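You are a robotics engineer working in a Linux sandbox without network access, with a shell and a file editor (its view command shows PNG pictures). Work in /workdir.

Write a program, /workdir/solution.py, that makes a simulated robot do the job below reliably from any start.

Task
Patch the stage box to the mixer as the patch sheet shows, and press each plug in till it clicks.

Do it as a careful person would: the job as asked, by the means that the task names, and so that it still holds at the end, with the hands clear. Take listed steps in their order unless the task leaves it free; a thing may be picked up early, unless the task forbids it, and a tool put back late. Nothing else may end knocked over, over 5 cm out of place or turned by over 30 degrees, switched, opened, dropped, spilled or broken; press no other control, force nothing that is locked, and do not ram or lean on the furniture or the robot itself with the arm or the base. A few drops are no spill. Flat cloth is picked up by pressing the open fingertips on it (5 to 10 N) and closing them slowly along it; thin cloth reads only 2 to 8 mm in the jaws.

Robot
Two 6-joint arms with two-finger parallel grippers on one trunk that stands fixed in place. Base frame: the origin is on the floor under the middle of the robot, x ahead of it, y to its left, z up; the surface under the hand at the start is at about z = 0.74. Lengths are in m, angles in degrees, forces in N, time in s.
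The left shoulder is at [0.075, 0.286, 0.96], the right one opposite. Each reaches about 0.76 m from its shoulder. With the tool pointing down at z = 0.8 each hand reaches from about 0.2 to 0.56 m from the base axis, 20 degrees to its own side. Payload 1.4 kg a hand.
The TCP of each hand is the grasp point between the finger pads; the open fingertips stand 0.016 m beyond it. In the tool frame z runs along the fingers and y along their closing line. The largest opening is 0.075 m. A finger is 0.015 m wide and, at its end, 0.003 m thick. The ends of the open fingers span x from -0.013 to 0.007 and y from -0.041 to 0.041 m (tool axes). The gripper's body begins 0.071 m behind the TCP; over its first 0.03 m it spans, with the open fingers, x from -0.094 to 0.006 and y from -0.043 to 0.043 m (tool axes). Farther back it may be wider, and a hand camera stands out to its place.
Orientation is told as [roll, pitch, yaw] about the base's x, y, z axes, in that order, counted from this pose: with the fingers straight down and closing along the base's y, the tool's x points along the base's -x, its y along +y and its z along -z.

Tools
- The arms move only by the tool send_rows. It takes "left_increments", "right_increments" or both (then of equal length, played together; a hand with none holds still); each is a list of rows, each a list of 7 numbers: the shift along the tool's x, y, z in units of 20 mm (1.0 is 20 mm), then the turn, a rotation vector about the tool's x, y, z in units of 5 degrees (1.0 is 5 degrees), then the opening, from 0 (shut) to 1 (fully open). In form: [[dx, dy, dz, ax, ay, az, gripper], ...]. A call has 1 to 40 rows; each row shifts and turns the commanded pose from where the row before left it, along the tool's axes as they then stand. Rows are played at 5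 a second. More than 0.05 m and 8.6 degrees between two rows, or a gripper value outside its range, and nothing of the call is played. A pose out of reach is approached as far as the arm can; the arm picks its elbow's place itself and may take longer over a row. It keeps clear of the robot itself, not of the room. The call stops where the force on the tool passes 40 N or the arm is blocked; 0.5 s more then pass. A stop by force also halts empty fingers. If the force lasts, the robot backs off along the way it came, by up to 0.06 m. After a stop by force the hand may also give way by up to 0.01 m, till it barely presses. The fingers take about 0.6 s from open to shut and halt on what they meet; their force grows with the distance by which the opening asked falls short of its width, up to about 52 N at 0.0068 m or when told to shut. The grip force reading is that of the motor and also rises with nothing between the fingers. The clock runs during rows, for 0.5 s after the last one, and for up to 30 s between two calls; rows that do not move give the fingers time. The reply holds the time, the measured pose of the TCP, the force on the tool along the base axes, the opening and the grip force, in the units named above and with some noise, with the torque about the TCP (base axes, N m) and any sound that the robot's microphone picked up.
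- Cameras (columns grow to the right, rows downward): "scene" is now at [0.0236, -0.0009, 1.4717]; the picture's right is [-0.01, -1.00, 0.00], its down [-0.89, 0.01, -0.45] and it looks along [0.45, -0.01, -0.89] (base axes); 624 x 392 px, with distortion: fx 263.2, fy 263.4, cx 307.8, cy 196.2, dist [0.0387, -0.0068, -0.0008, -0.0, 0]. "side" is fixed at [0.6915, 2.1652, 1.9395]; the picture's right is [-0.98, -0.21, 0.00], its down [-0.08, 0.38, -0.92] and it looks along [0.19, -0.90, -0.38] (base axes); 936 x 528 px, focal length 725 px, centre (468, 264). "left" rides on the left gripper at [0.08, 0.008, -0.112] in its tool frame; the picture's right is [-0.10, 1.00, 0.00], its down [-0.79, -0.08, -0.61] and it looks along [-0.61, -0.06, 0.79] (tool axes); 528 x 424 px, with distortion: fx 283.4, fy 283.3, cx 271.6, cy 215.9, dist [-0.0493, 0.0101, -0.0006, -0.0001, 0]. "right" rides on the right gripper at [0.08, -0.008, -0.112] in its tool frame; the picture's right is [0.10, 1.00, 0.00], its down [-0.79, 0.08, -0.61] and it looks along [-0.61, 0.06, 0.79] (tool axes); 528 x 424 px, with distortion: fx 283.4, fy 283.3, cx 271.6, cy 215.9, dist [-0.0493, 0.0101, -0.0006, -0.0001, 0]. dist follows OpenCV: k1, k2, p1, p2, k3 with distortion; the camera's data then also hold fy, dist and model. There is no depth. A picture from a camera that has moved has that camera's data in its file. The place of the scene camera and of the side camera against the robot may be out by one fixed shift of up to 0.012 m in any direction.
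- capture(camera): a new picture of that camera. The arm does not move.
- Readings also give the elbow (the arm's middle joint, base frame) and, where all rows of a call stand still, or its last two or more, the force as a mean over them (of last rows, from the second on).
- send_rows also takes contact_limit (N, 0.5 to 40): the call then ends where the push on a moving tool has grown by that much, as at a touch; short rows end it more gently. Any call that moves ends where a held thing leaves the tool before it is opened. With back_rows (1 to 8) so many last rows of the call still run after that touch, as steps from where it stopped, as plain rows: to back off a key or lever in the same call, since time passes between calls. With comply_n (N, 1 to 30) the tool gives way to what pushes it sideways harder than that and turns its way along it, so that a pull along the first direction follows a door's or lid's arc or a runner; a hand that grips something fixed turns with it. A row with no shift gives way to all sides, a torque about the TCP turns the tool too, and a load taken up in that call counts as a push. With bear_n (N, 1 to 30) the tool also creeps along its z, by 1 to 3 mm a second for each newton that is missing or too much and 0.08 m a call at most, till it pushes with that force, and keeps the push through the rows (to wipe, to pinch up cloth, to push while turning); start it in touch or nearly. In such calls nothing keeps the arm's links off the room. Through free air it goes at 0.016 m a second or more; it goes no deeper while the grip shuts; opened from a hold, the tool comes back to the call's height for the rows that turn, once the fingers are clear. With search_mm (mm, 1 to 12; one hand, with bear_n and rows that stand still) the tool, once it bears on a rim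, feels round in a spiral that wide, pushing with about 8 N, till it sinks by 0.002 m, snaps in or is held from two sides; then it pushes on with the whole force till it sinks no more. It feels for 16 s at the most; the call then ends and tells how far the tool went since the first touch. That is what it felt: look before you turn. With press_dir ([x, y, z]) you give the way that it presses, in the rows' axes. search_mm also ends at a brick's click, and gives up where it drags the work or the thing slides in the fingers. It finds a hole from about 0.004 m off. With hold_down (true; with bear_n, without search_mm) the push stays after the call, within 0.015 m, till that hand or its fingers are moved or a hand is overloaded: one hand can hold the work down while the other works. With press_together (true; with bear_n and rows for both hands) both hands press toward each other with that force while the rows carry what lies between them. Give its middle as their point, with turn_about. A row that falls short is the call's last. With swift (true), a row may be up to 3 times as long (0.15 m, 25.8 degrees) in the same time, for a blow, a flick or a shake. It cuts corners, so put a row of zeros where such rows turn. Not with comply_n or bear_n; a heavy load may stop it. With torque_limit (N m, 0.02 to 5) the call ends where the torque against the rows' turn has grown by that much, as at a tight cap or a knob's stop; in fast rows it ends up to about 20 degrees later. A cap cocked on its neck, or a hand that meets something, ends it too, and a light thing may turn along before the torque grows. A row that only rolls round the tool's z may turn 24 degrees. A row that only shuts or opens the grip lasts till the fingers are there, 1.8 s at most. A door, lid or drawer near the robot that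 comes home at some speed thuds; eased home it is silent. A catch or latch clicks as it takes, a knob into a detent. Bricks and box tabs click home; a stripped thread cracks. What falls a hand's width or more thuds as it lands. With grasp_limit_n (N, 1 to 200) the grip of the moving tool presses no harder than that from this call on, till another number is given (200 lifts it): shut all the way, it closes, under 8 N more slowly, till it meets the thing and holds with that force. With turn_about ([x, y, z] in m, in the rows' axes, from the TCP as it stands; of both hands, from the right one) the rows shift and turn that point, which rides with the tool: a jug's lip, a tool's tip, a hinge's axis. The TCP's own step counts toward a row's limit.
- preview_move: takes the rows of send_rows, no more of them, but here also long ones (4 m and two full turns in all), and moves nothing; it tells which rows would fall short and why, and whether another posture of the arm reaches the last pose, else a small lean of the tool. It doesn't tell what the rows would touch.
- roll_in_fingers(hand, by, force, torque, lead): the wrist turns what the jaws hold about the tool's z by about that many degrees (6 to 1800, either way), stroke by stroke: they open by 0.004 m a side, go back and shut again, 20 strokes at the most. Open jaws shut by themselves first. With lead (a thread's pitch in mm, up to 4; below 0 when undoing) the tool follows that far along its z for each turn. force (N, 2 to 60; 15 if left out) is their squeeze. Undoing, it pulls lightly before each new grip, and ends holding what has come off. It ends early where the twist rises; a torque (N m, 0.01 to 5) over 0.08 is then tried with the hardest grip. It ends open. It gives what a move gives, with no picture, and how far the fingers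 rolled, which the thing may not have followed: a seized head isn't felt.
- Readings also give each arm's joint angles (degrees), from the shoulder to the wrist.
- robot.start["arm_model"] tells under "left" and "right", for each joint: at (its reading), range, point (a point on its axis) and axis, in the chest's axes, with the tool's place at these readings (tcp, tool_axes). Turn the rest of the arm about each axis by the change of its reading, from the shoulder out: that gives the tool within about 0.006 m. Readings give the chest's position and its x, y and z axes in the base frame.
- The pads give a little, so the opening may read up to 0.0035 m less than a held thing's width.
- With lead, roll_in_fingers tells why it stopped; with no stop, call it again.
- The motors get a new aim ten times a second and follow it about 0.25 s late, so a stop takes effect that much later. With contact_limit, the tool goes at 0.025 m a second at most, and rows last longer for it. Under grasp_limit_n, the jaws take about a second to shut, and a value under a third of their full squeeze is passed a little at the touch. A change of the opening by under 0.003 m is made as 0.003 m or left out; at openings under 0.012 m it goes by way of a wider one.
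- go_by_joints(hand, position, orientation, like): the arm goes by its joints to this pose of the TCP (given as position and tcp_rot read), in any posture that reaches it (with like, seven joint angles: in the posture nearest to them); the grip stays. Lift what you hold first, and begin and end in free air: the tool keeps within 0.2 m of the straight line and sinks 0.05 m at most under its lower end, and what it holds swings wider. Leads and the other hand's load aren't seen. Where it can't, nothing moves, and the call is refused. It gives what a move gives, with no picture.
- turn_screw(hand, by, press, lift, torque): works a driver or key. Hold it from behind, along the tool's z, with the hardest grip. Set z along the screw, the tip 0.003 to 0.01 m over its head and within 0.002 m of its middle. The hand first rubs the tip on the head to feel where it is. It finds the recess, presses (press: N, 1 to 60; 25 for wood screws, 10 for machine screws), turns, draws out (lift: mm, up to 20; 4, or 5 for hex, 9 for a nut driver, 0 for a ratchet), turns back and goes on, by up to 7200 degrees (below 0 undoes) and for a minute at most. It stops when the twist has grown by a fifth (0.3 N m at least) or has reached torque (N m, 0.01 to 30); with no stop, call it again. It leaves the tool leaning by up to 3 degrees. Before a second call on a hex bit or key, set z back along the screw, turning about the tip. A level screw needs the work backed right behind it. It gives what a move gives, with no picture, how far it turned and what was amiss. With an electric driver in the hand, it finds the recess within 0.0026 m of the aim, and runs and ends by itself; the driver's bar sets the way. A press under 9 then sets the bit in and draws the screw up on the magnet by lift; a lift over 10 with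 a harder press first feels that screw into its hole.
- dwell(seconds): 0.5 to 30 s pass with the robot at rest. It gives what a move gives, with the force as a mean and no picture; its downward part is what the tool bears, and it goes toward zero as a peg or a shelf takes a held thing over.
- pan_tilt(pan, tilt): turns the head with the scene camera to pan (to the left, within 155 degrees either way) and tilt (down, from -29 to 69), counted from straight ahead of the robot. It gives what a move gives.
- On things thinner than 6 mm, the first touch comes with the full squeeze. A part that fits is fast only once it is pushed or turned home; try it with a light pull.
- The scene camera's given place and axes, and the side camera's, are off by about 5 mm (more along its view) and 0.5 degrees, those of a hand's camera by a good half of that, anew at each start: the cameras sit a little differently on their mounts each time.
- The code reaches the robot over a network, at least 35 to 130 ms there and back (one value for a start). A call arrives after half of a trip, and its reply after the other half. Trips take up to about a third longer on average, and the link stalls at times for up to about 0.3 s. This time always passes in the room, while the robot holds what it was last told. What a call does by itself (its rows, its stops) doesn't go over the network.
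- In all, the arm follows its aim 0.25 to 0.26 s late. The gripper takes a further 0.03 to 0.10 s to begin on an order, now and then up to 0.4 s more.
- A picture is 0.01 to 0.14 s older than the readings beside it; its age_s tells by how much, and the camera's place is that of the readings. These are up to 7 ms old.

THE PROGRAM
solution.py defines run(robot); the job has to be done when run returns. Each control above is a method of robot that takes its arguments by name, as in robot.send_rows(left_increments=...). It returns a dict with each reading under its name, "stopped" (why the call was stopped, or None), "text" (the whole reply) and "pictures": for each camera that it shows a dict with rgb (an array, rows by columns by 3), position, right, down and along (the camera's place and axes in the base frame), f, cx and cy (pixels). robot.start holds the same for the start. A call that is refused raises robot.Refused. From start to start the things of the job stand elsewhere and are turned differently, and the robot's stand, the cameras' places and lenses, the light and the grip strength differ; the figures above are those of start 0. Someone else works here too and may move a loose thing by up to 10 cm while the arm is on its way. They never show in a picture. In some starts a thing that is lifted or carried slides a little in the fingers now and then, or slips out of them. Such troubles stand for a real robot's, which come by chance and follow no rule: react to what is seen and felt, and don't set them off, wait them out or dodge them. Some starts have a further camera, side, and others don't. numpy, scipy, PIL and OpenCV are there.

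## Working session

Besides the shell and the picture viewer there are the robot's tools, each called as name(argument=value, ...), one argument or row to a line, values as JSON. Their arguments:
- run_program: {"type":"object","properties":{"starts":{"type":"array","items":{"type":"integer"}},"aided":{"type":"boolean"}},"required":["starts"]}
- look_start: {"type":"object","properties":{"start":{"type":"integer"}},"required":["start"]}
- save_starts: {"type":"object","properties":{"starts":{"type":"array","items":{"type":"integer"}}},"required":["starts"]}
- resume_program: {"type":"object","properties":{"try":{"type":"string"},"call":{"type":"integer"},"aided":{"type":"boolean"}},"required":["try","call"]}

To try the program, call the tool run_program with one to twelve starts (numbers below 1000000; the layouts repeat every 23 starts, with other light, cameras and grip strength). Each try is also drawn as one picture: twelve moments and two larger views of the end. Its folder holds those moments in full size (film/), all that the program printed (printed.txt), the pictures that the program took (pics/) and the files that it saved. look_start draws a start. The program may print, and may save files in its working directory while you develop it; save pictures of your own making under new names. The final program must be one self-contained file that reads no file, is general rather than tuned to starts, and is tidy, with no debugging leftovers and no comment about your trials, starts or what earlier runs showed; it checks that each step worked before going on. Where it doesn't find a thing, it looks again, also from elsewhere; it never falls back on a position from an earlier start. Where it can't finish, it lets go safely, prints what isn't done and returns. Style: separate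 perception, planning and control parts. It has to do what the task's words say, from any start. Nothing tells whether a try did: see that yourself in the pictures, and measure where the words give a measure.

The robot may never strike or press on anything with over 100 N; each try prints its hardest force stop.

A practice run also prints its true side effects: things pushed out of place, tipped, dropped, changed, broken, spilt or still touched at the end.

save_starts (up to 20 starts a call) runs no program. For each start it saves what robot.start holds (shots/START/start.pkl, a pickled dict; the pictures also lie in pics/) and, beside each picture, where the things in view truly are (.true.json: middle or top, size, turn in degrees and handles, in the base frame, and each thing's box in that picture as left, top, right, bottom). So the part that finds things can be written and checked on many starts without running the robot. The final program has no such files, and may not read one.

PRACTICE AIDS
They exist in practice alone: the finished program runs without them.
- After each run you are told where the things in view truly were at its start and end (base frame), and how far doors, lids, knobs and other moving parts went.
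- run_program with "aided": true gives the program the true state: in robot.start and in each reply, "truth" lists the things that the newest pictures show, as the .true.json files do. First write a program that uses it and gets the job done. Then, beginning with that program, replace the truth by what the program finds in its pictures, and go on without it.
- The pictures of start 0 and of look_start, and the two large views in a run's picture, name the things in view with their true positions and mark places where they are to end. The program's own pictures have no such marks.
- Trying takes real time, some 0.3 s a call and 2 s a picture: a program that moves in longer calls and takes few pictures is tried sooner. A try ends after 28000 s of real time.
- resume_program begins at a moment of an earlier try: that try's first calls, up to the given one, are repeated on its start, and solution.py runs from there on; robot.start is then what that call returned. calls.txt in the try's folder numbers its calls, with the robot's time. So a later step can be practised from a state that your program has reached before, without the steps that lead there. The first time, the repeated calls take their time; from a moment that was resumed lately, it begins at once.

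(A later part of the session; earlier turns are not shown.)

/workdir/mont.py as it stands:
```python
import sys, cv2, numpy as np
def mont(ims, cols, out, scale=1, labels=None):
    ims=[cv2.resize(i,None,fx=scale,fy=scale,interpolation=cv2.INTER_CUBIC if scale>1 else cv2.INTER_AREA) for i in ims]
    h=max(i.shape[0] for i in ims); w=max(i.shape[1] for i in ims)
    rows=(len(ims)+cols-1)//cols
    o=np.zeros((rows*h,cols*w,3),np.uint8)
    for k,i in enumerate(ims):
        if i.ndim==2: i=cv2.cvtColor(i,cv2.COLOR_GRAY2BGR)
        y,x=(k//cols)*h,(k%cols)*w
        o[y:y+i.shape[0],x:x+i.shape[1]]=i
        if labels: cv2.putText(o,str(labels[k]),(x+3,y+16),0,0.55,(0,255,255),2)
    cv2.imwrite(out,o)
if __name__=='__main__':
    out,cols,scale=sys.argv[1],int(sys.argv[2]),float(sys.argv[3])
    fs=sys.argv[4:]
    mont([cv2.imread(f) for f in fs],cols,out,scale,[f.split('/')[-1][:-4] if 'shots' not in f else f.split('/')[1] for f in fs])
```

run_program(
  starts=[0,6],
  aided=true,
)

```text
start 0: the program ran to its end; ended at 1835 s after 857 calls; force stops 0; side effects: none; picture: runs/017_start0/film.png
truly, at the start (base frame, m): red lead middle [0.552, -0.407, 0.744]; red female plug middle [0.408, -0.423, 0.75], turned 101.0 degrees; red male plug middle [0.421, -0.471, 0.75], turned -52.0 degrees; blue lead middle [0.509, 0.07, 0.744]; blue female plug middle [0.367, 0.098, 0.75], turned -86.0 degrees; blue male plug middle [0.365, 0.048, 0.75], turned 72.0 degrees; yellow lead middle [0.391, 0.282, 0.745]; yellow female plug middle [0.259, 0.342, 0.75], turned -106.0 degrees; yellow male plug middle [0.246, 0.293, 0.75], turned -107.0 degrees; green lead middle [0.391, -0.358, 0.744]; green female plug middle [0.254, -0.309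, 0.75], turned -94.0 degrees; green male plug middle [0.244, -0.358, 0.75], turned -83.0 degrees; orange lead middle [0.431, 0.263, 0.748]; orange female plug middle [0.288, 0.232, 0.75], turned 8.0 degrees; orange male plug middle [0.311, 0.185, 0.75], turned -71.0 degrees; six channel mixer middle [0.329, -0.131, 0.77], turned -87.0 degrees
truly, at the end (base frame, m): red lead middle [0.509, -0.122, 0.864]; red female plug middle [0.507, -0.015, 0.817], turned 3.0 degrees; red male plug middle [0.395, -0.106, 0.816], turned 4.0 degrees; blue lead middle [0.48, -0.03, 0.834]; blue female plug middle [0.511, -0.058, 0.817], turned 5.0 degrees; blue male plug middle [0.39, -0.018, 0.816], turned 4.0 degrees; yellow lead middle [0.477, -0.135, 0.864]; yellow female plug middle [0.513, -0.102, 0.817], turned 4.0 degrees; yellow male plug middle [0.401, -0.238, 0.816], turned 4.0 degrees; green lead middle [0.391, -0.354, 0.744]; green female plug middle [0.254, -0.309, 0.75], turned -8.0 degrees; green male plug middle [0.244, -0.358, 0.75], turned -109.0 degrees; orange lead middle [0.452, -0.077, 0.836]; orange female plug middle [0.364, 0.088, 0.751], turned 29.0 degrees; orange male plug middle [0.399, -0.193, 0.816], turned 4.0 degrees; six channel mixer middle [0.329, -0.131, 0.77], turned -87.0 degrees
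grasp right R36 b35 f-13 w18.5
  pic261 mixer share 0.97 n78 [-0.4 -2.1 -1.6 -0.2  0.3 -0.2]
  sight_socket tip [ 4.3  6.7 16.8] tilt [1.2 0.6 0.6] F [ 1.   0.9 -0.6]
  settle [-0.3  0.4  1.1 -0.1 -0.1  0. ]
  pic262 right fit yellow male share 0.89 n53 sc3.3 fr0.61 st1 [ 0.1 -0.2 -0.1 -0.1  0.3 -0.4] 
  study_grasp right R36 b35 f-12 w18.5
  pic262 mixer share 0.99 n111 [-0.4 -1.5 -1.1 -0.3  0.3 -0.3]
  sight_socket tip [ 1.2 -0.5  6.5] tilt [ 0.1  0.1 -0.3] F [ 1.4  0.7 -0.6]
  settle [ 0.5  0.6  0.7  0.4  0.3 -0.2]
  pic263 right fit yellow male share 0.88 n52 sc3.3 fr0.53 st1 [-0.2 -0.  -0.1 -0.   0.2 -0.2] 
  study_grasp right R36 b35 f-12 w18.5
  pic263 mixer share 0.96 n112 [-1.2  0.1 -1.5 -0.4  0.3 -0.1]
  sight_socket tip [ 0.  -1.4  1.9] tilt [-0.3  0.5 -0.5] F [-0.7 -0.5  0.2]
  pic264 right fit yellow male share 0.88 n52 sc3.3 fr0.53 st1 [ 0.2 -0.1  0.  -0.   0.  -0.1] 
  study_grasp right R36 b35 f-12 w18.5
  pic264 mixer share 0.95 n111 [-1.2  0.1 -1.5 -0.3  0.3 -0.1]
  sight_socket tip [ 0.2 -1.5  1.9] tilt [-0.4  0.5 -0.6] F [-0.7 -0.5  0.2]
  settle [-0.4  0.5 -0.1  0.1 -0.2  0.1]
  pic265 right fit yellow male share 0.88 n52 sc3.3 fr0.53 st1 [-0.2  0.1 -0.1  0.   0.2  0.2] 
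  study_grasp right R36 b35 f-12 w18.5
  pic265 mixer share 0.95 n114 [-1.1  0.1 -1.1 -0.3  0.2 -0.1]
  sight_socket tip [0.  0.5 2.3] tilt [0.  0.1 0.1] F [1.9 1.  0.2]
  pic266 right fit yellow male share 0.88 n52 sc3.3 fr0.46 st1 [ 0.2 -0.2  0.  -0.2 -0.3 -0.2] 
  study_grasp right R36 b35 f-11 w18.5
  pic266 mixer share 0.94 n113 [ 0.5  0.3 -1.1 -0.3  0.6 -0.3]
  sight_socket tip [ 0.2 -0.3 -1.5] tilt [-0.4 -0.5 -0.1] F [0.9 0.4 0.9]
  pic267 right fit yellow male share 0.88 n52 sc3.3 fr0.42 st1 [ 0.1  0.  -0.   0.1  0.1  0. ] 
  study_grasp right R36 b35 f-11 w18.5
  pic267 mixer share 0.95 n114 [-0.1  0.3  0.9 -0.3  0.8 -0.1]
  sight_socket tip [ 0.2 -0.3 -3.5] tilt [-0.3 -0.3 -0.3] F [2.  0.8 4.5]
  #852 right {} t1827 F [ 2.2  1.1 11.8] w 0.0185   ['heard: snap']
  pic268 right fit yellow male share 0.89 n53 sc3.3 fr0.37 st1 [-0.2  0.   0.1 -0.   0.   0.1] 
  study_grasp right R36 b35 f-11 w18.5
  pic268 mixer share 0.91 n105 [-0.9 -1.2 -1.3 -0.3  0.5 -0.2]
  sight_socket tip [  0.1  -0.4 -12.2] tilt [-0.5 -0.5 -0.1] F [0.8 1.6 1.3]
RESULT yellow male plug True 1
SEATED 7 [('blue male plug', 3, True), ('yellow female plug', 1, True), ('yellow male plug', 1, True), ('green female plug', 5, False), ('green male plug', 5, False), ('orange female plug', 5, False)]

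start 6: the program ran to its end; ended at 1518 s after 786 calls; force stops 0; side effects: none; picture: runs/017_start6/film.png
truly, at the start (base frame, m): red lead middle [0.508, -0.355, 0.744]; red female plug middle [0.365, -0.377, 0.75], turned 103.0 degrees; red male plug middle [0.38, -0.425, 0.75], turned -49.0 degrees; blue lead middle [0.444, 0.155, 0.744]; blue female plug middle [0.302, 0.182, 0.75], turned -86.0 degrees; blue male plug middle [0.3, 0.132, 0.75], turned 72.0 degrees; yellow lead middle [0.478, 0.451, 0.744]; yellow female plug middle [0.344, 0.397, 0.75], turned 104.0 degrees; yellow male plug middle [0.369, 0.354, 0.75], turned -50.0 degrees; green lead middle [0.417, -0.307, 0.744]; green female plug middle [0.292, -0.271, 0.75], turned 74.0 degrees; green male plug middle [0.269, -0.315, 0.75], turned -140.0 degrees; orange lead middle [0.432, 0.257, 0.744]; orange female plug middle [0.291, 0.292, 0.75], turned 68.0 degrees; orange male plug middle [0.286, 0.242, 0.75], turned -86.0 degrees; six channel mixer middle [0.33, -0.058, 0.77], turned -88.0 degrees
truly, at the end (base frame, m): red lead middle [0.49, -0.021, 0.845]; red female plug middle [0.507, 0.049, 0.817], turned -2.0 degrees; red male plug middle [0.395, -0.034, 0.816], turned 3.0 degrees; blue lead middle [0.377, 0.073, 0.786]; blue female plug middle [0.508, 0.007, 0.817], turned 0.0 degrees; blue male plug middle [0.139, 0.076, 0.721], turned 104.0 degrees; yellow lead middle [0.477, -0.046, 0.867]; yellow female plug middle [0.508, -0.038, 0.817], turned 0.0 degrees; yellow male plug middle [0.4, -0.166, 0.817], turned 2.0 degrees; green lead middle [0.498, -0.209, 0.792]; green female plug middle [0.508, -0.126, 0.817], turned 0.0 degrees; green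 male plug middle [0.347, -0.274, 0.75], turned 160.0 degrees; orange lead middle [0.52, -0.101, 0.864]; orange female plug middle [0.508, -0.17, 0.817], turned 1.0 degrees; orange male plug middle [0.398, -0.122, 0.816], turned 1.0 degrees; six channel mixer middle [0.33, -0.058, 0.77], turned -88.0 degrees
1  0.3  0.3 -0.8] 
  study_grasp right R36 b44 f-12 w18.5
  pic235 mixer share 0.95 n102 [-0.4 -2.6 -1.2 -0.3  0.4 -0.5]
  sight_socket tip [ 1.1  8.9 20.8] tilt [ 1.6 -0.1  0. ] F [-0.6 -0.2  0.3]
  settle [-0.5 -0.1  0.2  0.   0.  -0.1]
  pic236 right fit yellow male share 0.87 n51 sc3.9 fr0.75 st1 [ 0.1  0.  -0.1  0.   0.2  0.3] 
  study_grasp right R36 b44 f-12 w18.5
  pic236 mixer share 0.85 n102 [-0.4 -1.1 -0.1 -0.3  0.2 -0.4]
  sight_socket tip [ 0.4 -1.5  7.3] tilt [-0.   0.3  0.3] F [ 4.6  4.2 -0.9]
  settle [-0.6 -0.  -1.1 -0.1 -0.1  0.2]
  pic237 right fit yellow male share 0.88 n52 sc3.8 fr0.76 st1 [ 0.3 -0.  -0.1  0.   0.1 -0. ] 
  study_grasp right R36 b44 f-12 w18.5
  pic237 mixer share 0.84 n101 [-2.  -0.4 -1.  -0.2  0.5 -0.2]
  sight_socket tip [ 1.4 -0.7  4.7] tilt [ 0.2 -0.3 -0.3] F [0.1 0.2 1.6]
  pic238 right fit yellow male share 0.89 n53 sc3.8 fr0.77 st1 [-0.1  0.   0.   0.   0.1  0.1] 
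  study_grasp right R36 b44 f-12 w18.5
  pic238 mixer share 0.85 n102 [-2.  -0.5 -1.  -0.2  0.5 -0.2]
  sight_socket tip [ 1.3 -0.7  4.8] tilt [ 0.2 -0.2 -0.1] F [0.1 0.2 1.6]
  settle [ 0.2 -0.1  0.8  0.1  0.1 -0. ]
  pic239 right fit yellow male share 0.87 n52 sc3.6 fr0.74 st1 [ 0.  -0.   0.  -0.  -0.  -0.1] 
  study_grasp right R36 b44 f-12 w18.5
  pic239 mixer share 0.84 n101 [-1.9 -0.4 -1.  -0.3  0.5 -0.2]
  sight_socket tip [ 0.4 -0.4  1.9] tilt [-0.1  0.  -0.2] F [-0.1 -0.1 -0.2]
  pic240 right fit yellow male share 0.88 n53 sc3.5 fr0.64 st1 [-0.9 -0.   0.3 -0.3  0.   0.8] 
  study_grasp right R36 b44 f-12 w18.5
  pic240 mixer share 0.85 n105 [ 0.9 -0.1 -0.9 -0.2  0.6 -0.3]
  sight_socket tip [-0.4  0.1 -1.6] tilt [-0.5  0.1  0.9] F [0.1 0.6 1.9]
  pic241 right fit yellow male share 0.89 n53 sc3.5 fr0.54 st1 [ 0.4 -0.1 -0.3  0.1  0.7 -0.5] 
  study_grasp right R36 b45 f-12 w18.5
  pic241 mixer share 0.85 n106 [ 0.6 -0.   1.4 -0.1  0.9 -0.3]
  sight_socket tip [-0.1  0.  -3.5] tilt [-0.4  0.9  0.4] F [0.6 0.6 5.8]
  #781 right {} t1509 F [-0.1  2.  14.9] w 0.0185   ['heard: snap']
  pic242 right fit yellow male share 0.90 n54 sc3.5 fr0.56 st1 [-0.3  0.1  0.4 -0.1 -1.   0.1] 
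  study_grasp right R36 b44 f-12 w18.5
  pic242 mixer share 0.85 n113 [-1.2 -1.6 -0.6 -0.3  0.6 -0.5]
  sight_socket tip [  0.2  -0.  -10.9] tilt [-0.5 -1.   0.5] F [-0.7  0.1  1.2]
RESULT yellow male plug True 1
SEATED 8 [('blue female plug', 3, True), ('blue male plug', 5, False), ('yellow male plug', 1, True), ('green male plug', 5, False), ('orange male plug', 1, True)]
```

```bash
cd /workdir && cat > lg.sh <<'E'
#!/bin/bash
# lg.sh RUN_START : overview
f=$(ls -d runs/$1*)/printed.txt
grep -nE "^ *> (pick|hand_over|insert|put_down|pull_clear|try_socket)|plug: |RESULT|FAILED|STOP|heard|picks|next_hand|Error|SEATED|BAD" $f | sed -E 's/ +/ /g; s/ plug//; s/cpu[0-9]+//' | cut -c1-${2:-150}
E
chmod +x lg.sh; ./lg.sh 017_start0 | head -230
```

```text
1:> pick blue female call22 t50 
5: picks ['1.4 left N7 b114 f1 o38', '1.8 right N7 b114 f1 o38']
12:> hand_over blue female call36 t84 
13: next_hand_over R34 b32 f0 at [367. 125. 906.] gap 6
22:> insert blue female call51 t105 
23: > try_socket blue female call53 t113 
46: #76 right {} t133 F [ 0.7 0.7 15.4] w 0.0183 ['heard: snap']
51:RESULT blue female True 0
52:> pick green female call80 t138 
64:green female: the green female plug is nowhere to be seen
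66:> pick green female call110 t236 
78:green female: the green female plug is nowhere to be seen
80:> pick green female call138 t336 
92:green female: the green female plug is nowhere to be seen
94:> pick green female call166 t437 
106:green female: the green female plug is nowhere to be seen
108:> pick green female call194 t536 
120:green female: the green female plug is nowhere to be seen
122:RESULT green female False 5
123:> pick yellow female call222 t630 
126: picks ['3.5 left R37 b85 f-0 o38', '3.6 left R37 b72 f-0 o38']
133:> hand_over yellow female call234 t651 
134: next_hand_over N7 b-140 f120 at [368. 106. 951.] gap 11
143:> hand_over yellow female call246 t672 
144: next_hand_over R36 b45 f-15 at [463. -27. 996.] gap 10
147:yellow female: no free way for the left arm
149:> hand_over yellow female call251 t690 
150: next_hand_over R36 b45 f-15 at [ 410. 61. 1009.] gap 5
154: next_hand_over R36 b45 f-15 at [332. 69. 978.] gap 9
163:> insert yellow female call268 t726 
164: > try_socket yellow female call270 t741 
205: #298 left {} t764 F [-2.3 3.5 13.1] w 0.0181 ['heard: snap']
210:RESULT yellow female True 1
211:> pick orange female call302 t768 
214: picks ['5.4 left N8 b90 f-170 o38', '5.5 left N9 b102 f-170 o38']
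218: follow FAILED left miss [ -1.7 -0.2 -16.2 -0.1 0.5 -0.1] goal [269.9 167.9 760.3] q [ 33.9 25.2 130.3 21.4 92.2 -7.9] now [ 34. 22.8 128.6 25.9 9
219:orange female: the left hand did not get to its place
221: follow FAILED left miss [ 0.7 1.1 16.7 0. -0.6 -0. ] goal [270.7 166.9 826.6] q [ 34. 15. 124.9 37.6 92.3 -7.7] now [ 33.7 16.7 127.1 32.9 92.2 -
222:> pick orange female call312 t787 
225: picks ['5.6 left N9 b102 f-177 o38', '5.6 left N8 b90 f-177 o38']
230: follow FAILED left miss [ 0.2 -0.3 -15.7 -0.4 0.9 -0.2] goal [269. 169. 761.6] q [ 33. 16.2 143.4 5. 91. -8.2] now [ 33.3 12.7 142.5 10.2 91.5 -7
231:orange female: the left hand did not get to its place
233: follow FAILED left miss [ 1.2 2. 16. 0.3 -0.9 0.2] goal [257.3 177.3 825.7] q [ 33.1 1.3 140.4 23.8 91.5 -7.8] now [ 32.4 3.9 142.4 18.4 91. -8.7
234:> pick orange female call322 t804 
237: picks ['5.5 left N8 b90 f-180 o38', '5.7 left N8 b102 f167 o38']
241: follow FAILED left miss [ -1.4 -0.3 -15.4 -0.1 -0.4 -0. ] goal [270.1 168.8 761.1] q [ 33.7 25. 130.3 21.6 92.2 -7.9] now [ 33.8 22. 129.7 24.7 9
242:orange female: the left hand did not get to its place
244: follow FAILED left miss [ 1.3 0.1 15.8 0.1 0.7 0.1] goal [270. 168.3 826.5] q [ 33.8 13.9 126.1 36.5 92.3 -7.8] now [ 33.8 16.6 127.1 33.4 92.2 -
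245:> pick orange female call332 t821 
248: picks ['5.5 left N8 b90 f175 o38', '5.9 left N8 b102 f162 o38']
252: follow FAILED left miss [ -1. 0.6 -15.4 -0.5 -0.3 -0.1] goal [270.3 168.4 761. ] q [ 33.7 24.9 130.5 21.3 92.1 -7.8] now [ 33.9 22. 129.9 24.5 92
253:orange female: the left hand did not get to its place
255: follow FAILED left miss [ 2.2 1.4 16.7 0.1 0.6 -0.1] goal [270.1 168.7 826.4] q [ 33.9 13.8 126.3 36.3 92.7 -7.5] now [ 33.6 16.4 127.7 32.8 92.6
256:> pick orange female call342 t837 
259: picks ['6.1 left N8 b102 f170 o38', '6.3 left N9 b102 f-177 o38']
264: follow FAILED left miss [ -1.1 0.4 -18.3 -0.8 1.1 -1.5] goal [269.5 170.9 763.2] q [ 24.1 18.4 140.7 9. 76.6 -14.9] now [ 23.4 15. 139.1 15.2 77.
265:orange female: the left hand did not get to its place
267: follow FAILED left miss [ 2.6 -1. 18.5 1. -1. 1.5] goal [268.3 190.8 828.6] q [ 20.5 5.3 136.1 28.6 77.1 -17.4] now [ 21.1 7.7 138.9 22.7 76. -18
268:RESULT orange female False 5
269:> pick red female call352 t854 
272: picks ['2.2 right N8 b125 f2 o38', '2.3 right N8 b135 f2 o38']
278:> hand_over red female call366 t881 
279: next_hand_over R36 b45 f-15 at [ 369. -260. 1005.] gap 7
287:> insert red female call378 t899 
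288: > try_socket red female call380 t910 
329: #411 left {} t936 F [-0.2 0. 20.3] w 0.0185 ['heard: snap']
334:RESULT red female True 0
335:> pick red male call415 t942 
338: picks ['1.8 right N6 b-90 f-165 o38', '1.8 right N6 b-102 f-165 o38']
345:> hand_over red male call428 t967 
346: next_hand_over R36 b45 f0 at [ 501. -39. 1058.] gap 12
355:> insert red male call441 t988 
356: > try_socket red male call443 t1001 
379: #456 left {} t1011 F [-0.4 0.7 17. ] w 0.0181 ['heard: snap']
384:RESULT red male True 0
385:> pick orange male call460 t1016 
388: picks ['5.2 left N8 b90 f-176 o38', '5.9 left N8 b90 f171 o38']
395:> hand_over orange male call474 t1038 
396: next_hand_over R36 b45 f0 at [274. 15. 961.] gap 4
397: pic152 left fit orange male share 0.51 n30 sc3.6 fr0.14 st1 [ 0. -0.1 -0.5 -0.9 0.6 -135. ] BAD
398: pic152 left fit orange male share 0.51 n30 sc3.6 fr0.14 st1 [ 0.1 -0.1 -0.5 -0.8 0.6 -134.9] BAD
406:> insert orange male call486 t1056 
407: > try_socket orange male call488 t1069 
430: #506 right {} t1084 F [ 1.1 3.1 18.4] w 0.0184 ['heard: snap']
435:RESULT orange male True 0
436:> pick blue male call510 t1089 
439: picks ['3.3 left N7 b114 f174 o28', '3.3 right N7 b114 f174 o28']
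444: pic165 left fit blue male share 0.90 n25 sc2.2 fr0.52 st0 [-0.7 0.8 0.5 0.9 2.5 0. ] BAD
445: pic165 left fit blue male share 0.90 n25 sc2.2 fr0.52 st0 [-0.7 0.8 0.5 0.9 2.6 0. ] BAD
447:> hand_over blue male call524 t1120 
448: next_hand_over R34 b32 f0 at [385. 83. 972.] gap 8
449: pic166 left fit blue male share 0.74 n30 sc0.6 fr0.29 st1 [ -0.8 0.2 0.5 -1.5 2.5 -70.8] BAD
450: pic166 left fit blue male share 0.73 n32 sc0.4 fr0.32 st1 [ 0.3 -0.1 13.4 -3. 4.9 -72.5] BAD
452: pic167 right fit blue male share 0.53 n34 sc3.5 fr0.29 st1 [-4.4 -0.7 0.8 2.4 2. 64. ] BAD
453:blue male: the right hand does not see the blue male plug
455:> hand_over blue male call530 t1133 
456: next_hand_over R34 b32 f15 at [375. 76. 965.] gap 7
457: pic168 left fit blue male share 0.49 n22 sc2.5 fr0.31 st1 [ -0.1 -0.3 0.2 -1.4 -4.8 -59.8] BAD
458: pic168 left fit blue male share 0.49 n23 sc2.3 fr0.43 st1 [ -1.5 1. -7.7 0.2 -12.4 -51.8] BAD
460: pic169 right fit blue male share 0.48 n39 sc3.4 fr0.28 st1 [-1.2 -4.3 -2.3 0.7 5.4 86.6] BAD
461:blue male: the right hand does not see the blue male plug
463:> put_down blue male call536 t1144 
464:> pick blue male call540 t1152 
467: picks ['2.2 left N9 b102 f-31 o38', '2.6 left N8 b102 f-1 o38']
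470: pic172 left fit blue male share 0.57 n46 sc2.9 fr0.61 st1 [ -0.9 0.4 2.4 0.4 3.1 -56.9] BAD
471:blue male: the blue male plug is no longer before the left hand
473:> pick blue male call550 t1178 
476: picks ['2.6 left N8 b102 f-62 o38', '2.8 left N9 b102 f-32 o38']
481: pic176 left fit blue male share 0.61 n35 sc2.8 fr0.39 st1 [ 0.9 0.2 1.1 -0.9 0.7 -72.5] BAD
482: pic176 left fit blue male share 0.64 n39 sc2.5 fr0.40 st1 [ 2. -1.1 4.2 -1.8 1.1 -68.7] BAD
484:> hand_over blue male call564 t1204 
485: next_hand_over R34 b32 f110 at [313. 17. 974.] gap 3
486: pic177 left fit blue male share 0.59 n34 sc3.1 fr0.20 st1 [ 0.3 1.1 0.4 1.6 1.6 -43.1] BAD
487: pic177 left fit blue male share 0.59 n34 sc2.9 fr0.19 st1 [ 0.2 1.3 0.2 1.7 1.4 -43.4] BAD
493: pic180 right fit blue male share 0.52 n31 sc3.1 fr0.93 st1 [ 0.8 -0.4 -1.2 0.5 -2.6 155.9] BAD
496:> hand_over blue male call577 t1222 
497: next_hand_over N6 b-120 f-0 at [332. 231. 910.] gap 10
506:> hand_over blue male call591 t1246 
507: next_hand_over R34 b32 f-15 at [ 458. -31. 1112.] gap 8
516:> insert blue male call605 t1273 
517: > try_socket blue male call607 t1285 
540: #625 right {} t1300 F [-1.4 0.9 19.8] w 0.0186 ['heard: snap']
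545:RESULT blue male True 3
546:> pick green male call629 t1306 
558:green male: the green male plug is nowhere to be seen
560:> pick green male call659 t1384 
572:green male: the green male plug is nowhere to be seen
574:> pick green male call687 t1459 
586:green male: the green male plug is nowhere to be seen
588:> pick green male call715 t1535 
600:green male: the green male plug is nowhere to be seen
602:> pick green male call743 t1609 
614:green male: the green male plug is nowhere to be seen
616:RESULT green male False 5
617:> pick yellow male call771 t1684 
620: picks ['3.8 right R37 b100 f-17 o28', '3.9 right R36 b85 f-17 o28']
627:> hand_over yellow male call785 t1715 
628: next_hand_over N6 b-100 f-120 at [ 342. -95. 1003.] gap 10
637:> hand_over yellow male call798 t1737 
638: next_hand_over R36 b45 f0 at [445. 181. 921.] gap 11
641: pic254 right fit yellow male share 0.58 n46 sc3.2 fr0.50 st1 [ 1. 4.8 4.9 -0.4 1. -74.3] BAD
642:yellow male: the right hand does not see the yellow male plug
644:> hand_over yellow male call806 t1763 
645: next_hand_over R34 b32 f0 at [424. 170. 942.] gap 10
649: next_hand_over R34 b32 f0 at [426. 174. 936.] gap 10
658:> insert yellow male call826 t1797 
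659: > try_socket yellow male call828 t1807 
691: #852 right {} t1827 F [ 2.2 1.1 11.8] w 0.0185 ['heard: snap']
696:RESULT yellow male True 1
697:SEATED 7 [('blue male', 3, True), ('yellow female plug', 1, True), ('yellow male plug', 1, True), ('green female plug', 5, False), ('green male pl
```

View /workdir/runs/017_start0/film.png

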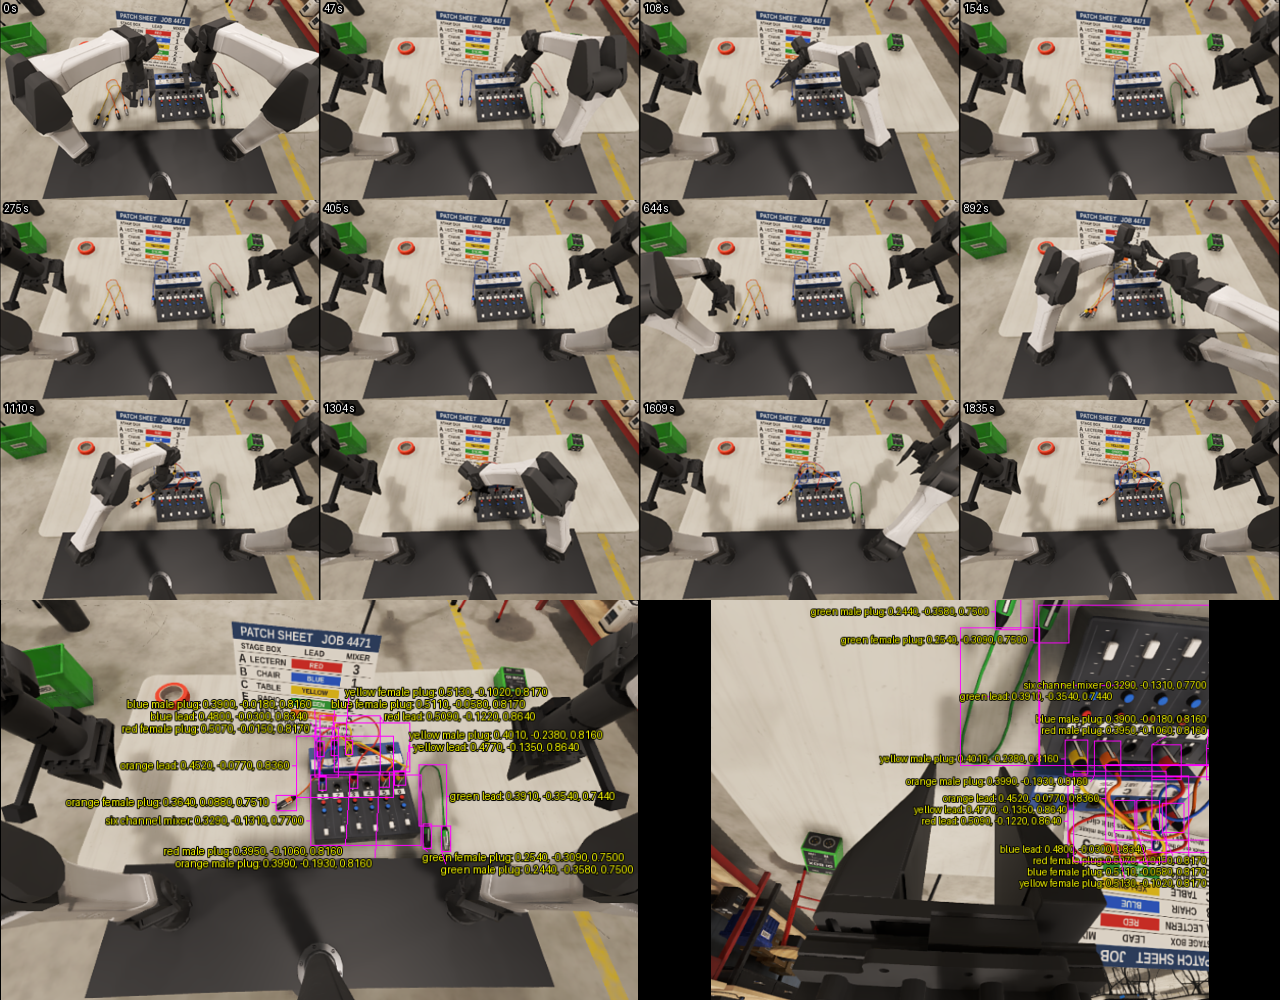

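```bash
cd /workdir && sed -n '52,65p;211,232p' runs/017_start0/printed.txt | cut -c1-200; ./lg.sh 017_start6 | grep -v "heard\|try_socket\|RESULT" | head -150
```

```text
> pick green female plug call80 t138 cpu32
 > locate green female plug call80 t138 cpu32
  scan pic26 of[276 229 753]e12 om[300 182 750]e11
  scan pic27 rf[ 389 -429  752]e20 rm[ 401 -477  753]e21
  scan pic28 
  scan pic29 yf[245 341 752]e15 ym[232 292 749]e14 of[272 231 750]e16 om[295 184 750]e16
  scan pic30 rf[ 389 -429  751]e20 rm[ 402 -477  753]e20
  scan pic31 bm[353  27 749]e11
  scan pic32 rf[ 392 -429  751]e17 rm[ 406 -478  751]e16
  scan pic33 om[303 176 757]e14
  scan pic34 
  scan pic35 
green female plug: the green female plug is nowhere to be seen
> recover green female plug call110 t236 cpu86
> pick orange female plug call302 t768 cpu313
 > locate orange female plug call302 t768 cpu313
  scan pic101 ym[285 186 747]e11 of[279 162 754]e13
 picks ['5.4 left N8 b90 f-170 o38', '5.5 left N9 b102 f-170 o38']
 pic102 left fit orange female share 0.87 n54 sc3.3 fr0.21 st0 [ 0.8  1.6  2.3 -0.3 -0.2 11.8] 
 settle [-0.5 -0.7  0.6  0.1  0.1 -0. ]
 pic103 left fit orange female share 0.81 n50 sc3.3 fr0.20 st0 [-0.6 -0.2 -0.1  0.1  0.5  8.2] 
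 follow FAILED left miss [ -1.7  -0.2 -16.2  -0.1   0.5  -0.1] goal [269.9 167.9 760.3] q [ 33.9  25.2 130.3  21.4  92.2  -7.9] now [ 34.   22.8 128.6  25.9  92.3  -7.7]
orange female plug: the left hand did not get to its place
> recover orange female plug call311 t785 cpu320
 follow FAILED left miss [ 0.7  1.1 16.7  0.  -0.6 -0. ] goal [270.7 166.9 826.6] q [ 34.   15.  124.9  37.6  92.3  -7.7] now [ 33.7  16.7 127.1  32.9  92.2  -8. ]
> pick orange female plug call312 t787 cpu320
 > locate orange female plug call312 t787 cpu320
  scan pic104 bm[351  24 753]e15 ym[284 186 750]e11 of[280 160 753]e13 om[285 131 752]e13 rf[ 355 -302  799]e141
 picks ['5.6 left N9 b102 f-177 o38', '5.6 left N8 b90 f-177 o38']
 pic105 left fit orange female share 0.85 n53 sc3.4 fr0.18 st0 [  0.4  -0.5   2.1   0.    1.6 -12.7] 
 settle [ 0.6 -0.  -0.1 -0.1 -0.   0.1]
 pic106 left fit orange female share 0.80 n49 sc3.3 fr0.18 st0 [ 0.1  0.2 -0.9  0.2 -0.3 -6.7] 
 #321 left {} t802 F [-6.2  2.7 24. ] w 0.0375   []
 follow FAILED left miss [  0.2  -0.3 -15.7  -0.4   0.9  -0.2] goal [269.  169.  761.6] q [ 33.   16.2 143.4   5.   91.   -8.2] now [ 33.3  12.7 142.5  10.2  91.5  -7.7]
orange female plug: the left hand did not get to its place
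> recover orange female plug call321 t802 cpu327
1:> pick blue female call23 t51 
5: picks ['2.9 left R36 b100 f0 o38', '3.0 left R37 b85 f0 o38']
12:> hand_over blue female call37 t87 
13: next_hand_over N6 b-100 f120 at [342. 119. 972.] gap 12
22:> hand_over blue female call49 t106 
23: next_hand_over R36 b45 f0 at [ 337. -211. 884.] gap 11
26:blue female: no free way for the left arm
28:> hand_over blue female call54 t126 
29: next_hand_over R36 b45 f0 at [397. -44. 972.] gap 10
33: next_hand_over R36 b45 f0 at [ 419. -18. 1000.] gap 14
42:> hand_over blue female call70 t159 
43: next_hand_over N6 b-120 f120 at [471. 115. 965.] gap 12
48: pic29 right fit blue female share 0.63 n50 sc3.1 fr0.33 st1 [ 0.4 -0.1 -0.6 -0.9 -0.2 168.5] BAD
49:blue female: the blue female plug is no longer before the right hand
51:> put_down blue female call79 t178 
52:> pick blue female call83 t185 
55: picks ['2.3 left N6 b-114 f-175 o38', '2.4 left N6 b-102 f-175 o38']
62:> hand_over blue female call96 t211 
63: next_hand_over R34 b32 f-15 at [367. 207. 979.] gap 7
66: pic35 right fit blue female share 0.57 n54 sc3.4 fr0.34 st1 [ -0.2 -10.7 0.1 -3. 10.6 47.3] BAD
67:blue female: the right hand does not see the blue female plug
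69:> hand_over blue female call102 t230 
70: next_hand_over R34 b32 f15 at [324. 104. 962.] gap 7
74: next_hand_over R34 b32 f0 at [336. 113. 959.] gap 8
83:> insert blue female call121 t267 
113:> pick green female call153 t304 
118: picks ['3.1 right R36 b85 f1 o38', '3.2 right R37 b72 f1 o38']
125:> hand_over green female call173 t348 
126: next_hand_over N7 b-140 f30 at [ 462. -229. 959.] gap 10
135:> hand_over green female call187 t371 
136: next_hand_over R36 b45 f-15 at [ 407. -137. 999.] gap 9
145:> insert green female call201 t391 
175:> pick yellow female call222 t421 
178: picks ['1.5 left N7 b114 f-0 o38', '2.3 left N8 b102 f-0 o38']
185:> hand_over yellow female call236 t441 
186: next_hand_over R34 b32 f0 at [377. 237. 983.] gap 8
195:> insert yellow female call248 t461 
234:> pick orange female call273 t491 
237: picks ['2.4 left N8 b102 f-17 o38', '2.7 left N8 b102 f-4 o38']
244:> hand_over orange female call286 t514 
245: next_hand_over R36 b45 f15 at [345. 131. 931.] gap 5
246: pic88 left fit orange female share 0.50 n32 sc2.3 fr0.17 st1 [ -1.1 0.5 -0.7 -0.1 0.3 -51.5] BAD
247: pic88 left fit orange female share 0.51 n33 sc2.3 fr0.17 st1 [ -1.3 0.7 -1. -0. 0.6 -51.4] BAD
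255:> insert orange female call299 t532 
285:> pick red female call319 t558 
288: picks ['2.0 right N8 b114 f0 o38', '2.6 right N6 b114 f13 o38']
295:> hand_over red female call332 t582 
296: next_hand_over R34 b32 f0 at [ 332. -199. 930.] gap 6
305:> insert red female call346 t601 
353:> pick red male call394 t651 
356: picks ['1.7 right N6 b-90 f-165 o38', '1.8 right N5 b-102 f-165 o38']
363:> hand_over red male call408 t675 
364: next_hand_over R34 b32 f0 at [ 287. -164. 909.] gap 8
373:> insert red male call423 t696 
403:> pick orange male call445 t726 
410: picks ['3.3 left R37 b100 f-178 o38', '3.7 left R37 b100 f169 o38']
417:> hand_over orange male call465 t777 
418: next_hand_over N6 b-120 f-30 at [ 399. -17. 1075.] gap 10
419: pic138 left fit orange male share 0.62 n43 sc3.3 fr0.97 st1 [ -3.7 -0.3 1.5 -5.7 1.2 -144.7] BAD
428:> hand_over orange male call477 t799 
429: next_hand_over R36 b45 f-30 at [ 474. -48. 1040.] gap 13
432: follow FAILED left miss [ -40.1 115.7 -152.7 -6. -34.9 39.6] goal [ 497.6 35.9 1049.3] q [ 10.2 68.1 13.8 101.9 24.7 70.5] now [-6.9 28.9 61.3 87
433:orange male: the left arm was held up on its way
435:> hand_over orange male call484 t818 
436: next_hand_over R34 b32 f-30 at [467. -15. 985.] gap 13
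445:> insert orange male call498 t836 
476:> pick blue male call524 t872 
489:blue male: the blue male plug is nowhere to be seen
491:> pick blue male call553 t953 
504:blue male: the blue male plug is nowhere to be seen
506:> pick blue male call582 t1037 
519:blue male: the blue male plug is nowhere to be seen
521:> pick blue male call610 t1120 
534:blue male: the blue male plug is nowhere to be seen
536:> pick blue male call638 t1201 
549:blue male: the blue male plug is nowhere to be seen
552:> pick green male call667 t1285 
555: picks ['2.3 right N8 b90 f-180 o38', '2.9 right N8 b102 f-180 o38']
562:> hand_over green male call679 t1306 
563: next_hand_over R36 b45 f0 at [380. -59. 960.] gap 4
564: pic212 right fit green male share 0.49 n21 sc3.2 fr0.26 st1 [ 0.7 0.2 -0.4 0.2 -0.7 -127.4] BAD
565: pic212 right fit green male share 0.49 n21 sc3.2 fr0.25 st1 [ 0.9 0.2 -0.5 0.4 -0.8 -127.7] BAD
568:green male: no way to pass the plug to the other hand
570:> put_down green male call685 t1321 
571:> pick green male call689 t1332 
574: picks ['1.7 right N5 b125 f-18 o38', '1.8 right N4 b135 f-18 o38']
575: pic215 right fit green male share 0.79 n37 sc0.7 fr0.74 st0 [-5.1 5.8 2.4 0.9 3.3 -9.4] BAD
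576:green male: the green male plug is no longer where it was
578:> pick green male call697 t1353 
581: picks ['1.6 right N5 b125 f-18 o38', '1.9 right N6 b114 f-18 o38']
582: pic217 right fit green male share 0.77 n36 sc0.6 fr0.76 st0 [-5.3 6.2 2.2 1.8 4.2 -8.4] BAD
583:green male: the green male plug is no longer where it was
585:> pick green male call704 t1370 
588: picks ['1.6 right N6 b114 f-18 o38', '2.0 right N5 b125 f-18 o38']
589: pic219 right fit green male share 0.72 n57 sc2.0 fr1.05 st1 [-10.2 4.7 -6.8 4.7 3.2 50.1] BAD
590:green male: the green male plug is no longer where it was
592:> pick green male call711 t1387 
595: picks ['2.4 right N5 b125 f-16 o38', '2.6 right N6 b-90 f-16 o38']
598: pic222 right fit green male share 0.66 n31 sc1.0 fr0.89 st0 [-0.3 0.6 0.4 -0.4 0.4 -5.6] BAD
599:green male: the green male plug is no longer before the right hand
602:> pick yellow male call720 t1406 
605: picks ['2.0 left N5 b-114 f172 o38', '2.0 left N7 b125 f172 o38']
612:> hand_over yellow male call733 t1430 
613: next_hand_over R36 b45 f0 at [ 389. 49. 1033.] gap 8
616: pic228 right fit yellow male share 0.72 n36 sc2.1 fr0.77 st0 [-1.7 -3. -2.1 -0.9 -0.3 5. ] BAD
617:yellow male: the right hand does not see the yellow male plug
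619:> hand_over yellow male call739 t1444 
620: next_hand_over R36 b45 f0 at [ 384. 63. 1030.] gap 8
624: next_hand_over R36 b45 f0 at [ 389. 70. 1030.] gap 9
633:> insert yellow male call758 t1483 
672:SEATED 8 [('blue female', 3, True), ('blue male plug', 5, False), ('yellow male plug', 1, True), ('green male plug', 5, False), ('orange male plug
```

```bash
cd /workdir && python3 show.py 017_start0 26 27 28 30 32 34 101 102 103 -s 1.2 -c 3
```

```text
(no output)
```

View /workdir/v/a.png

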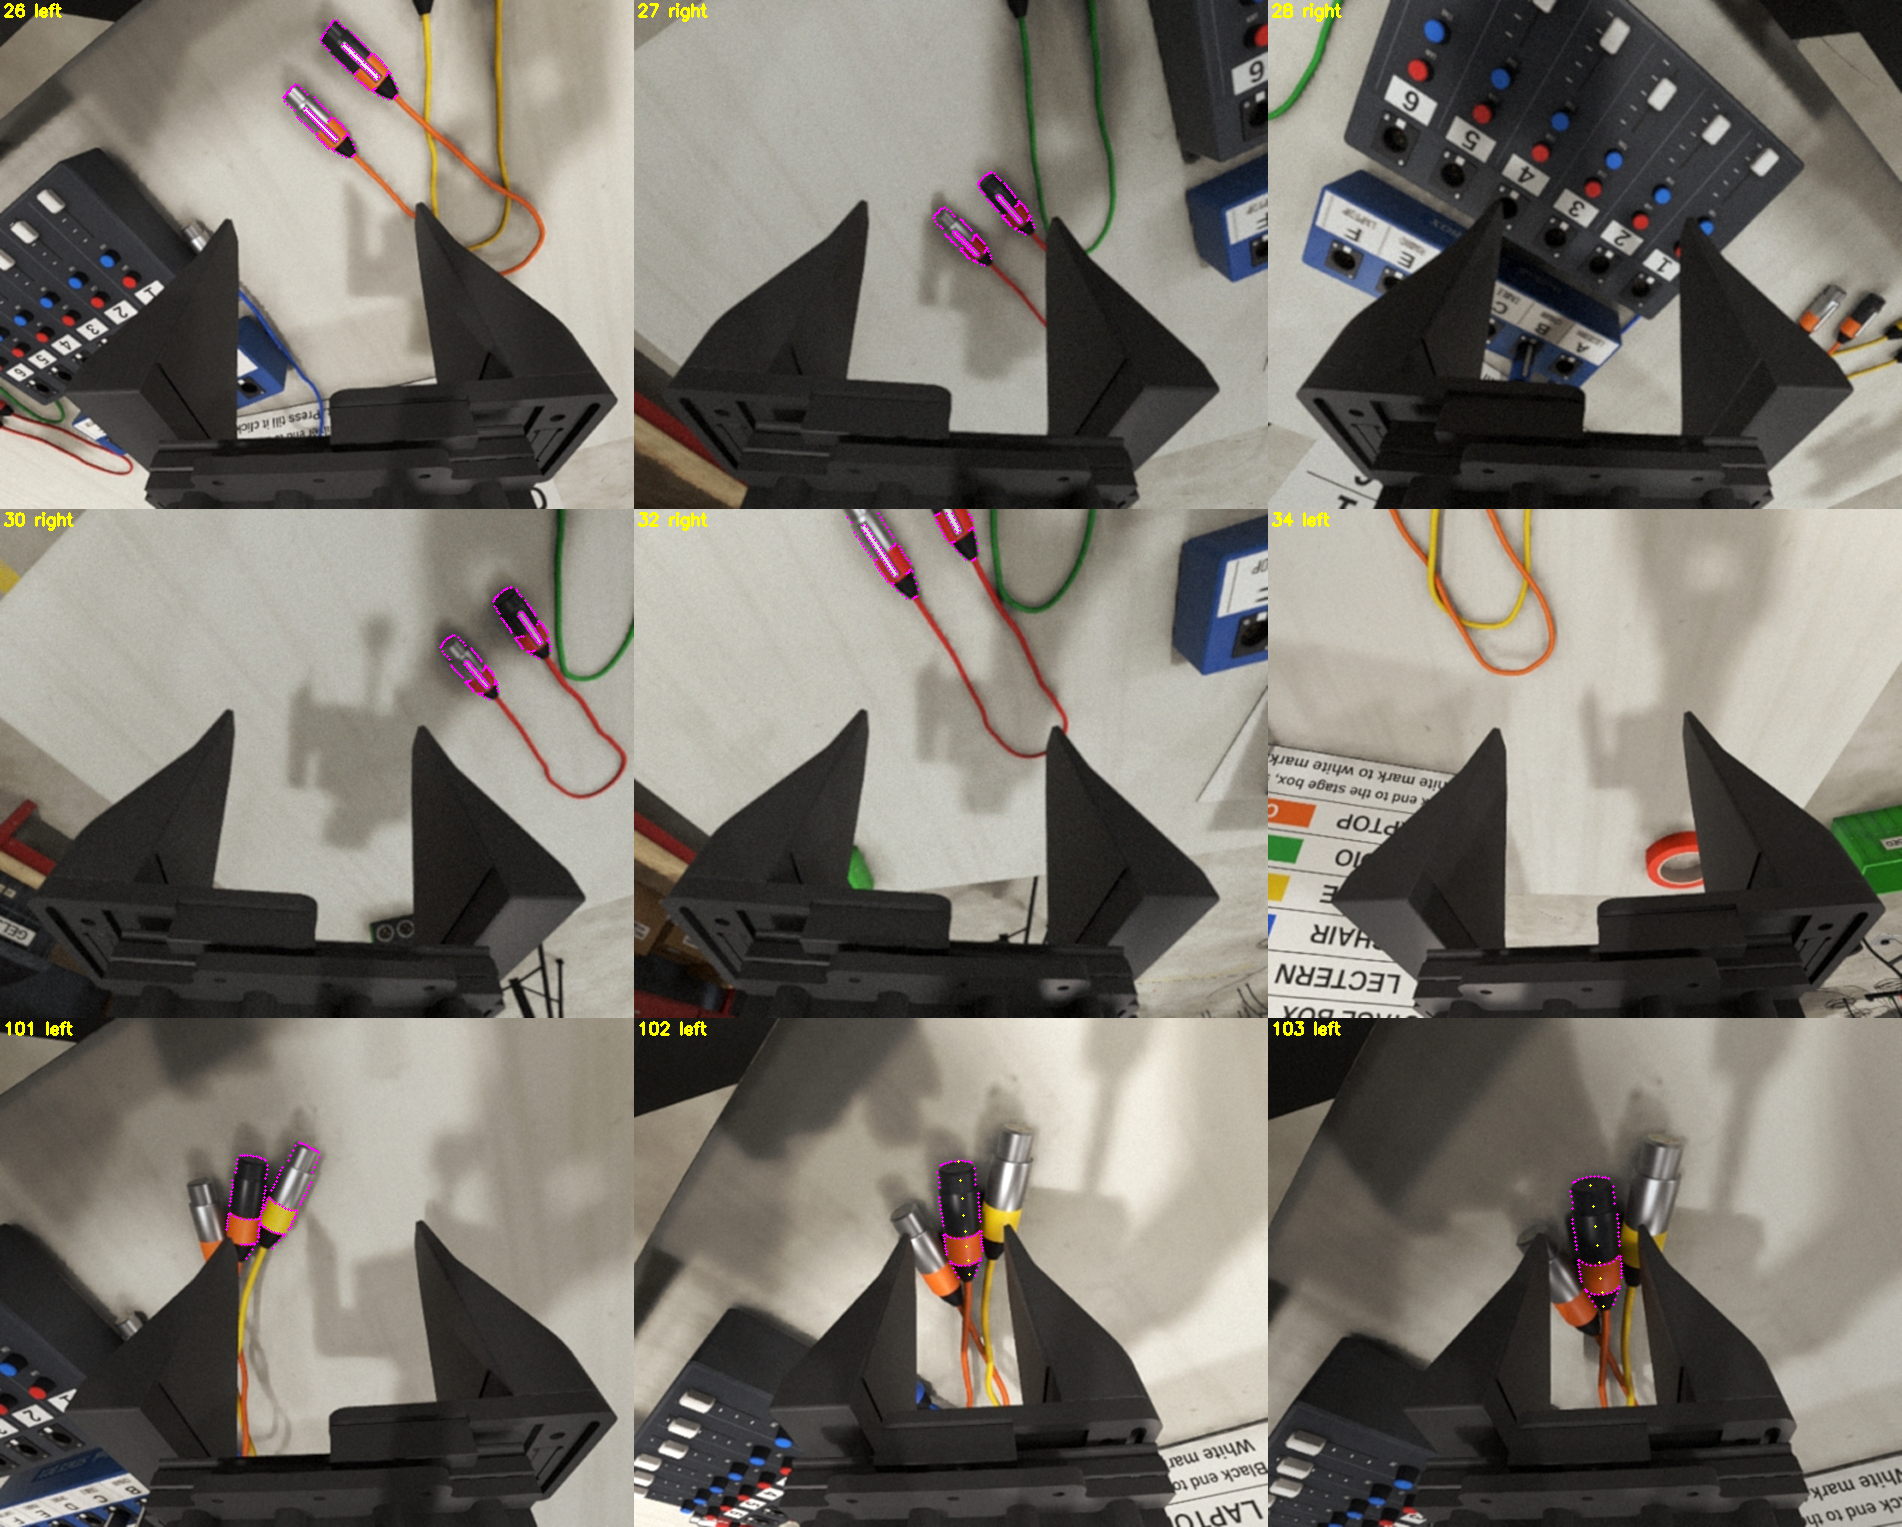

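```bash
cd /workdir && python3 show.py 017_start0 152 165 166 167 169 172 176 177 180 254 -z -s 1.8 -c 5 -r; cp v/a.png v/b.png; python3 show.py 017_start6 29 35 88 138 212 214 215 219 222 228 -z -s 1.8 -c 5 -r; python3 -c "
import cv2,numpy as np
cv2.imwrite('v/a.png',np.vstack([cv2.imread('v/b.png'),cv2.imread('v/a.png')]))"
```

```text
(no output)
```

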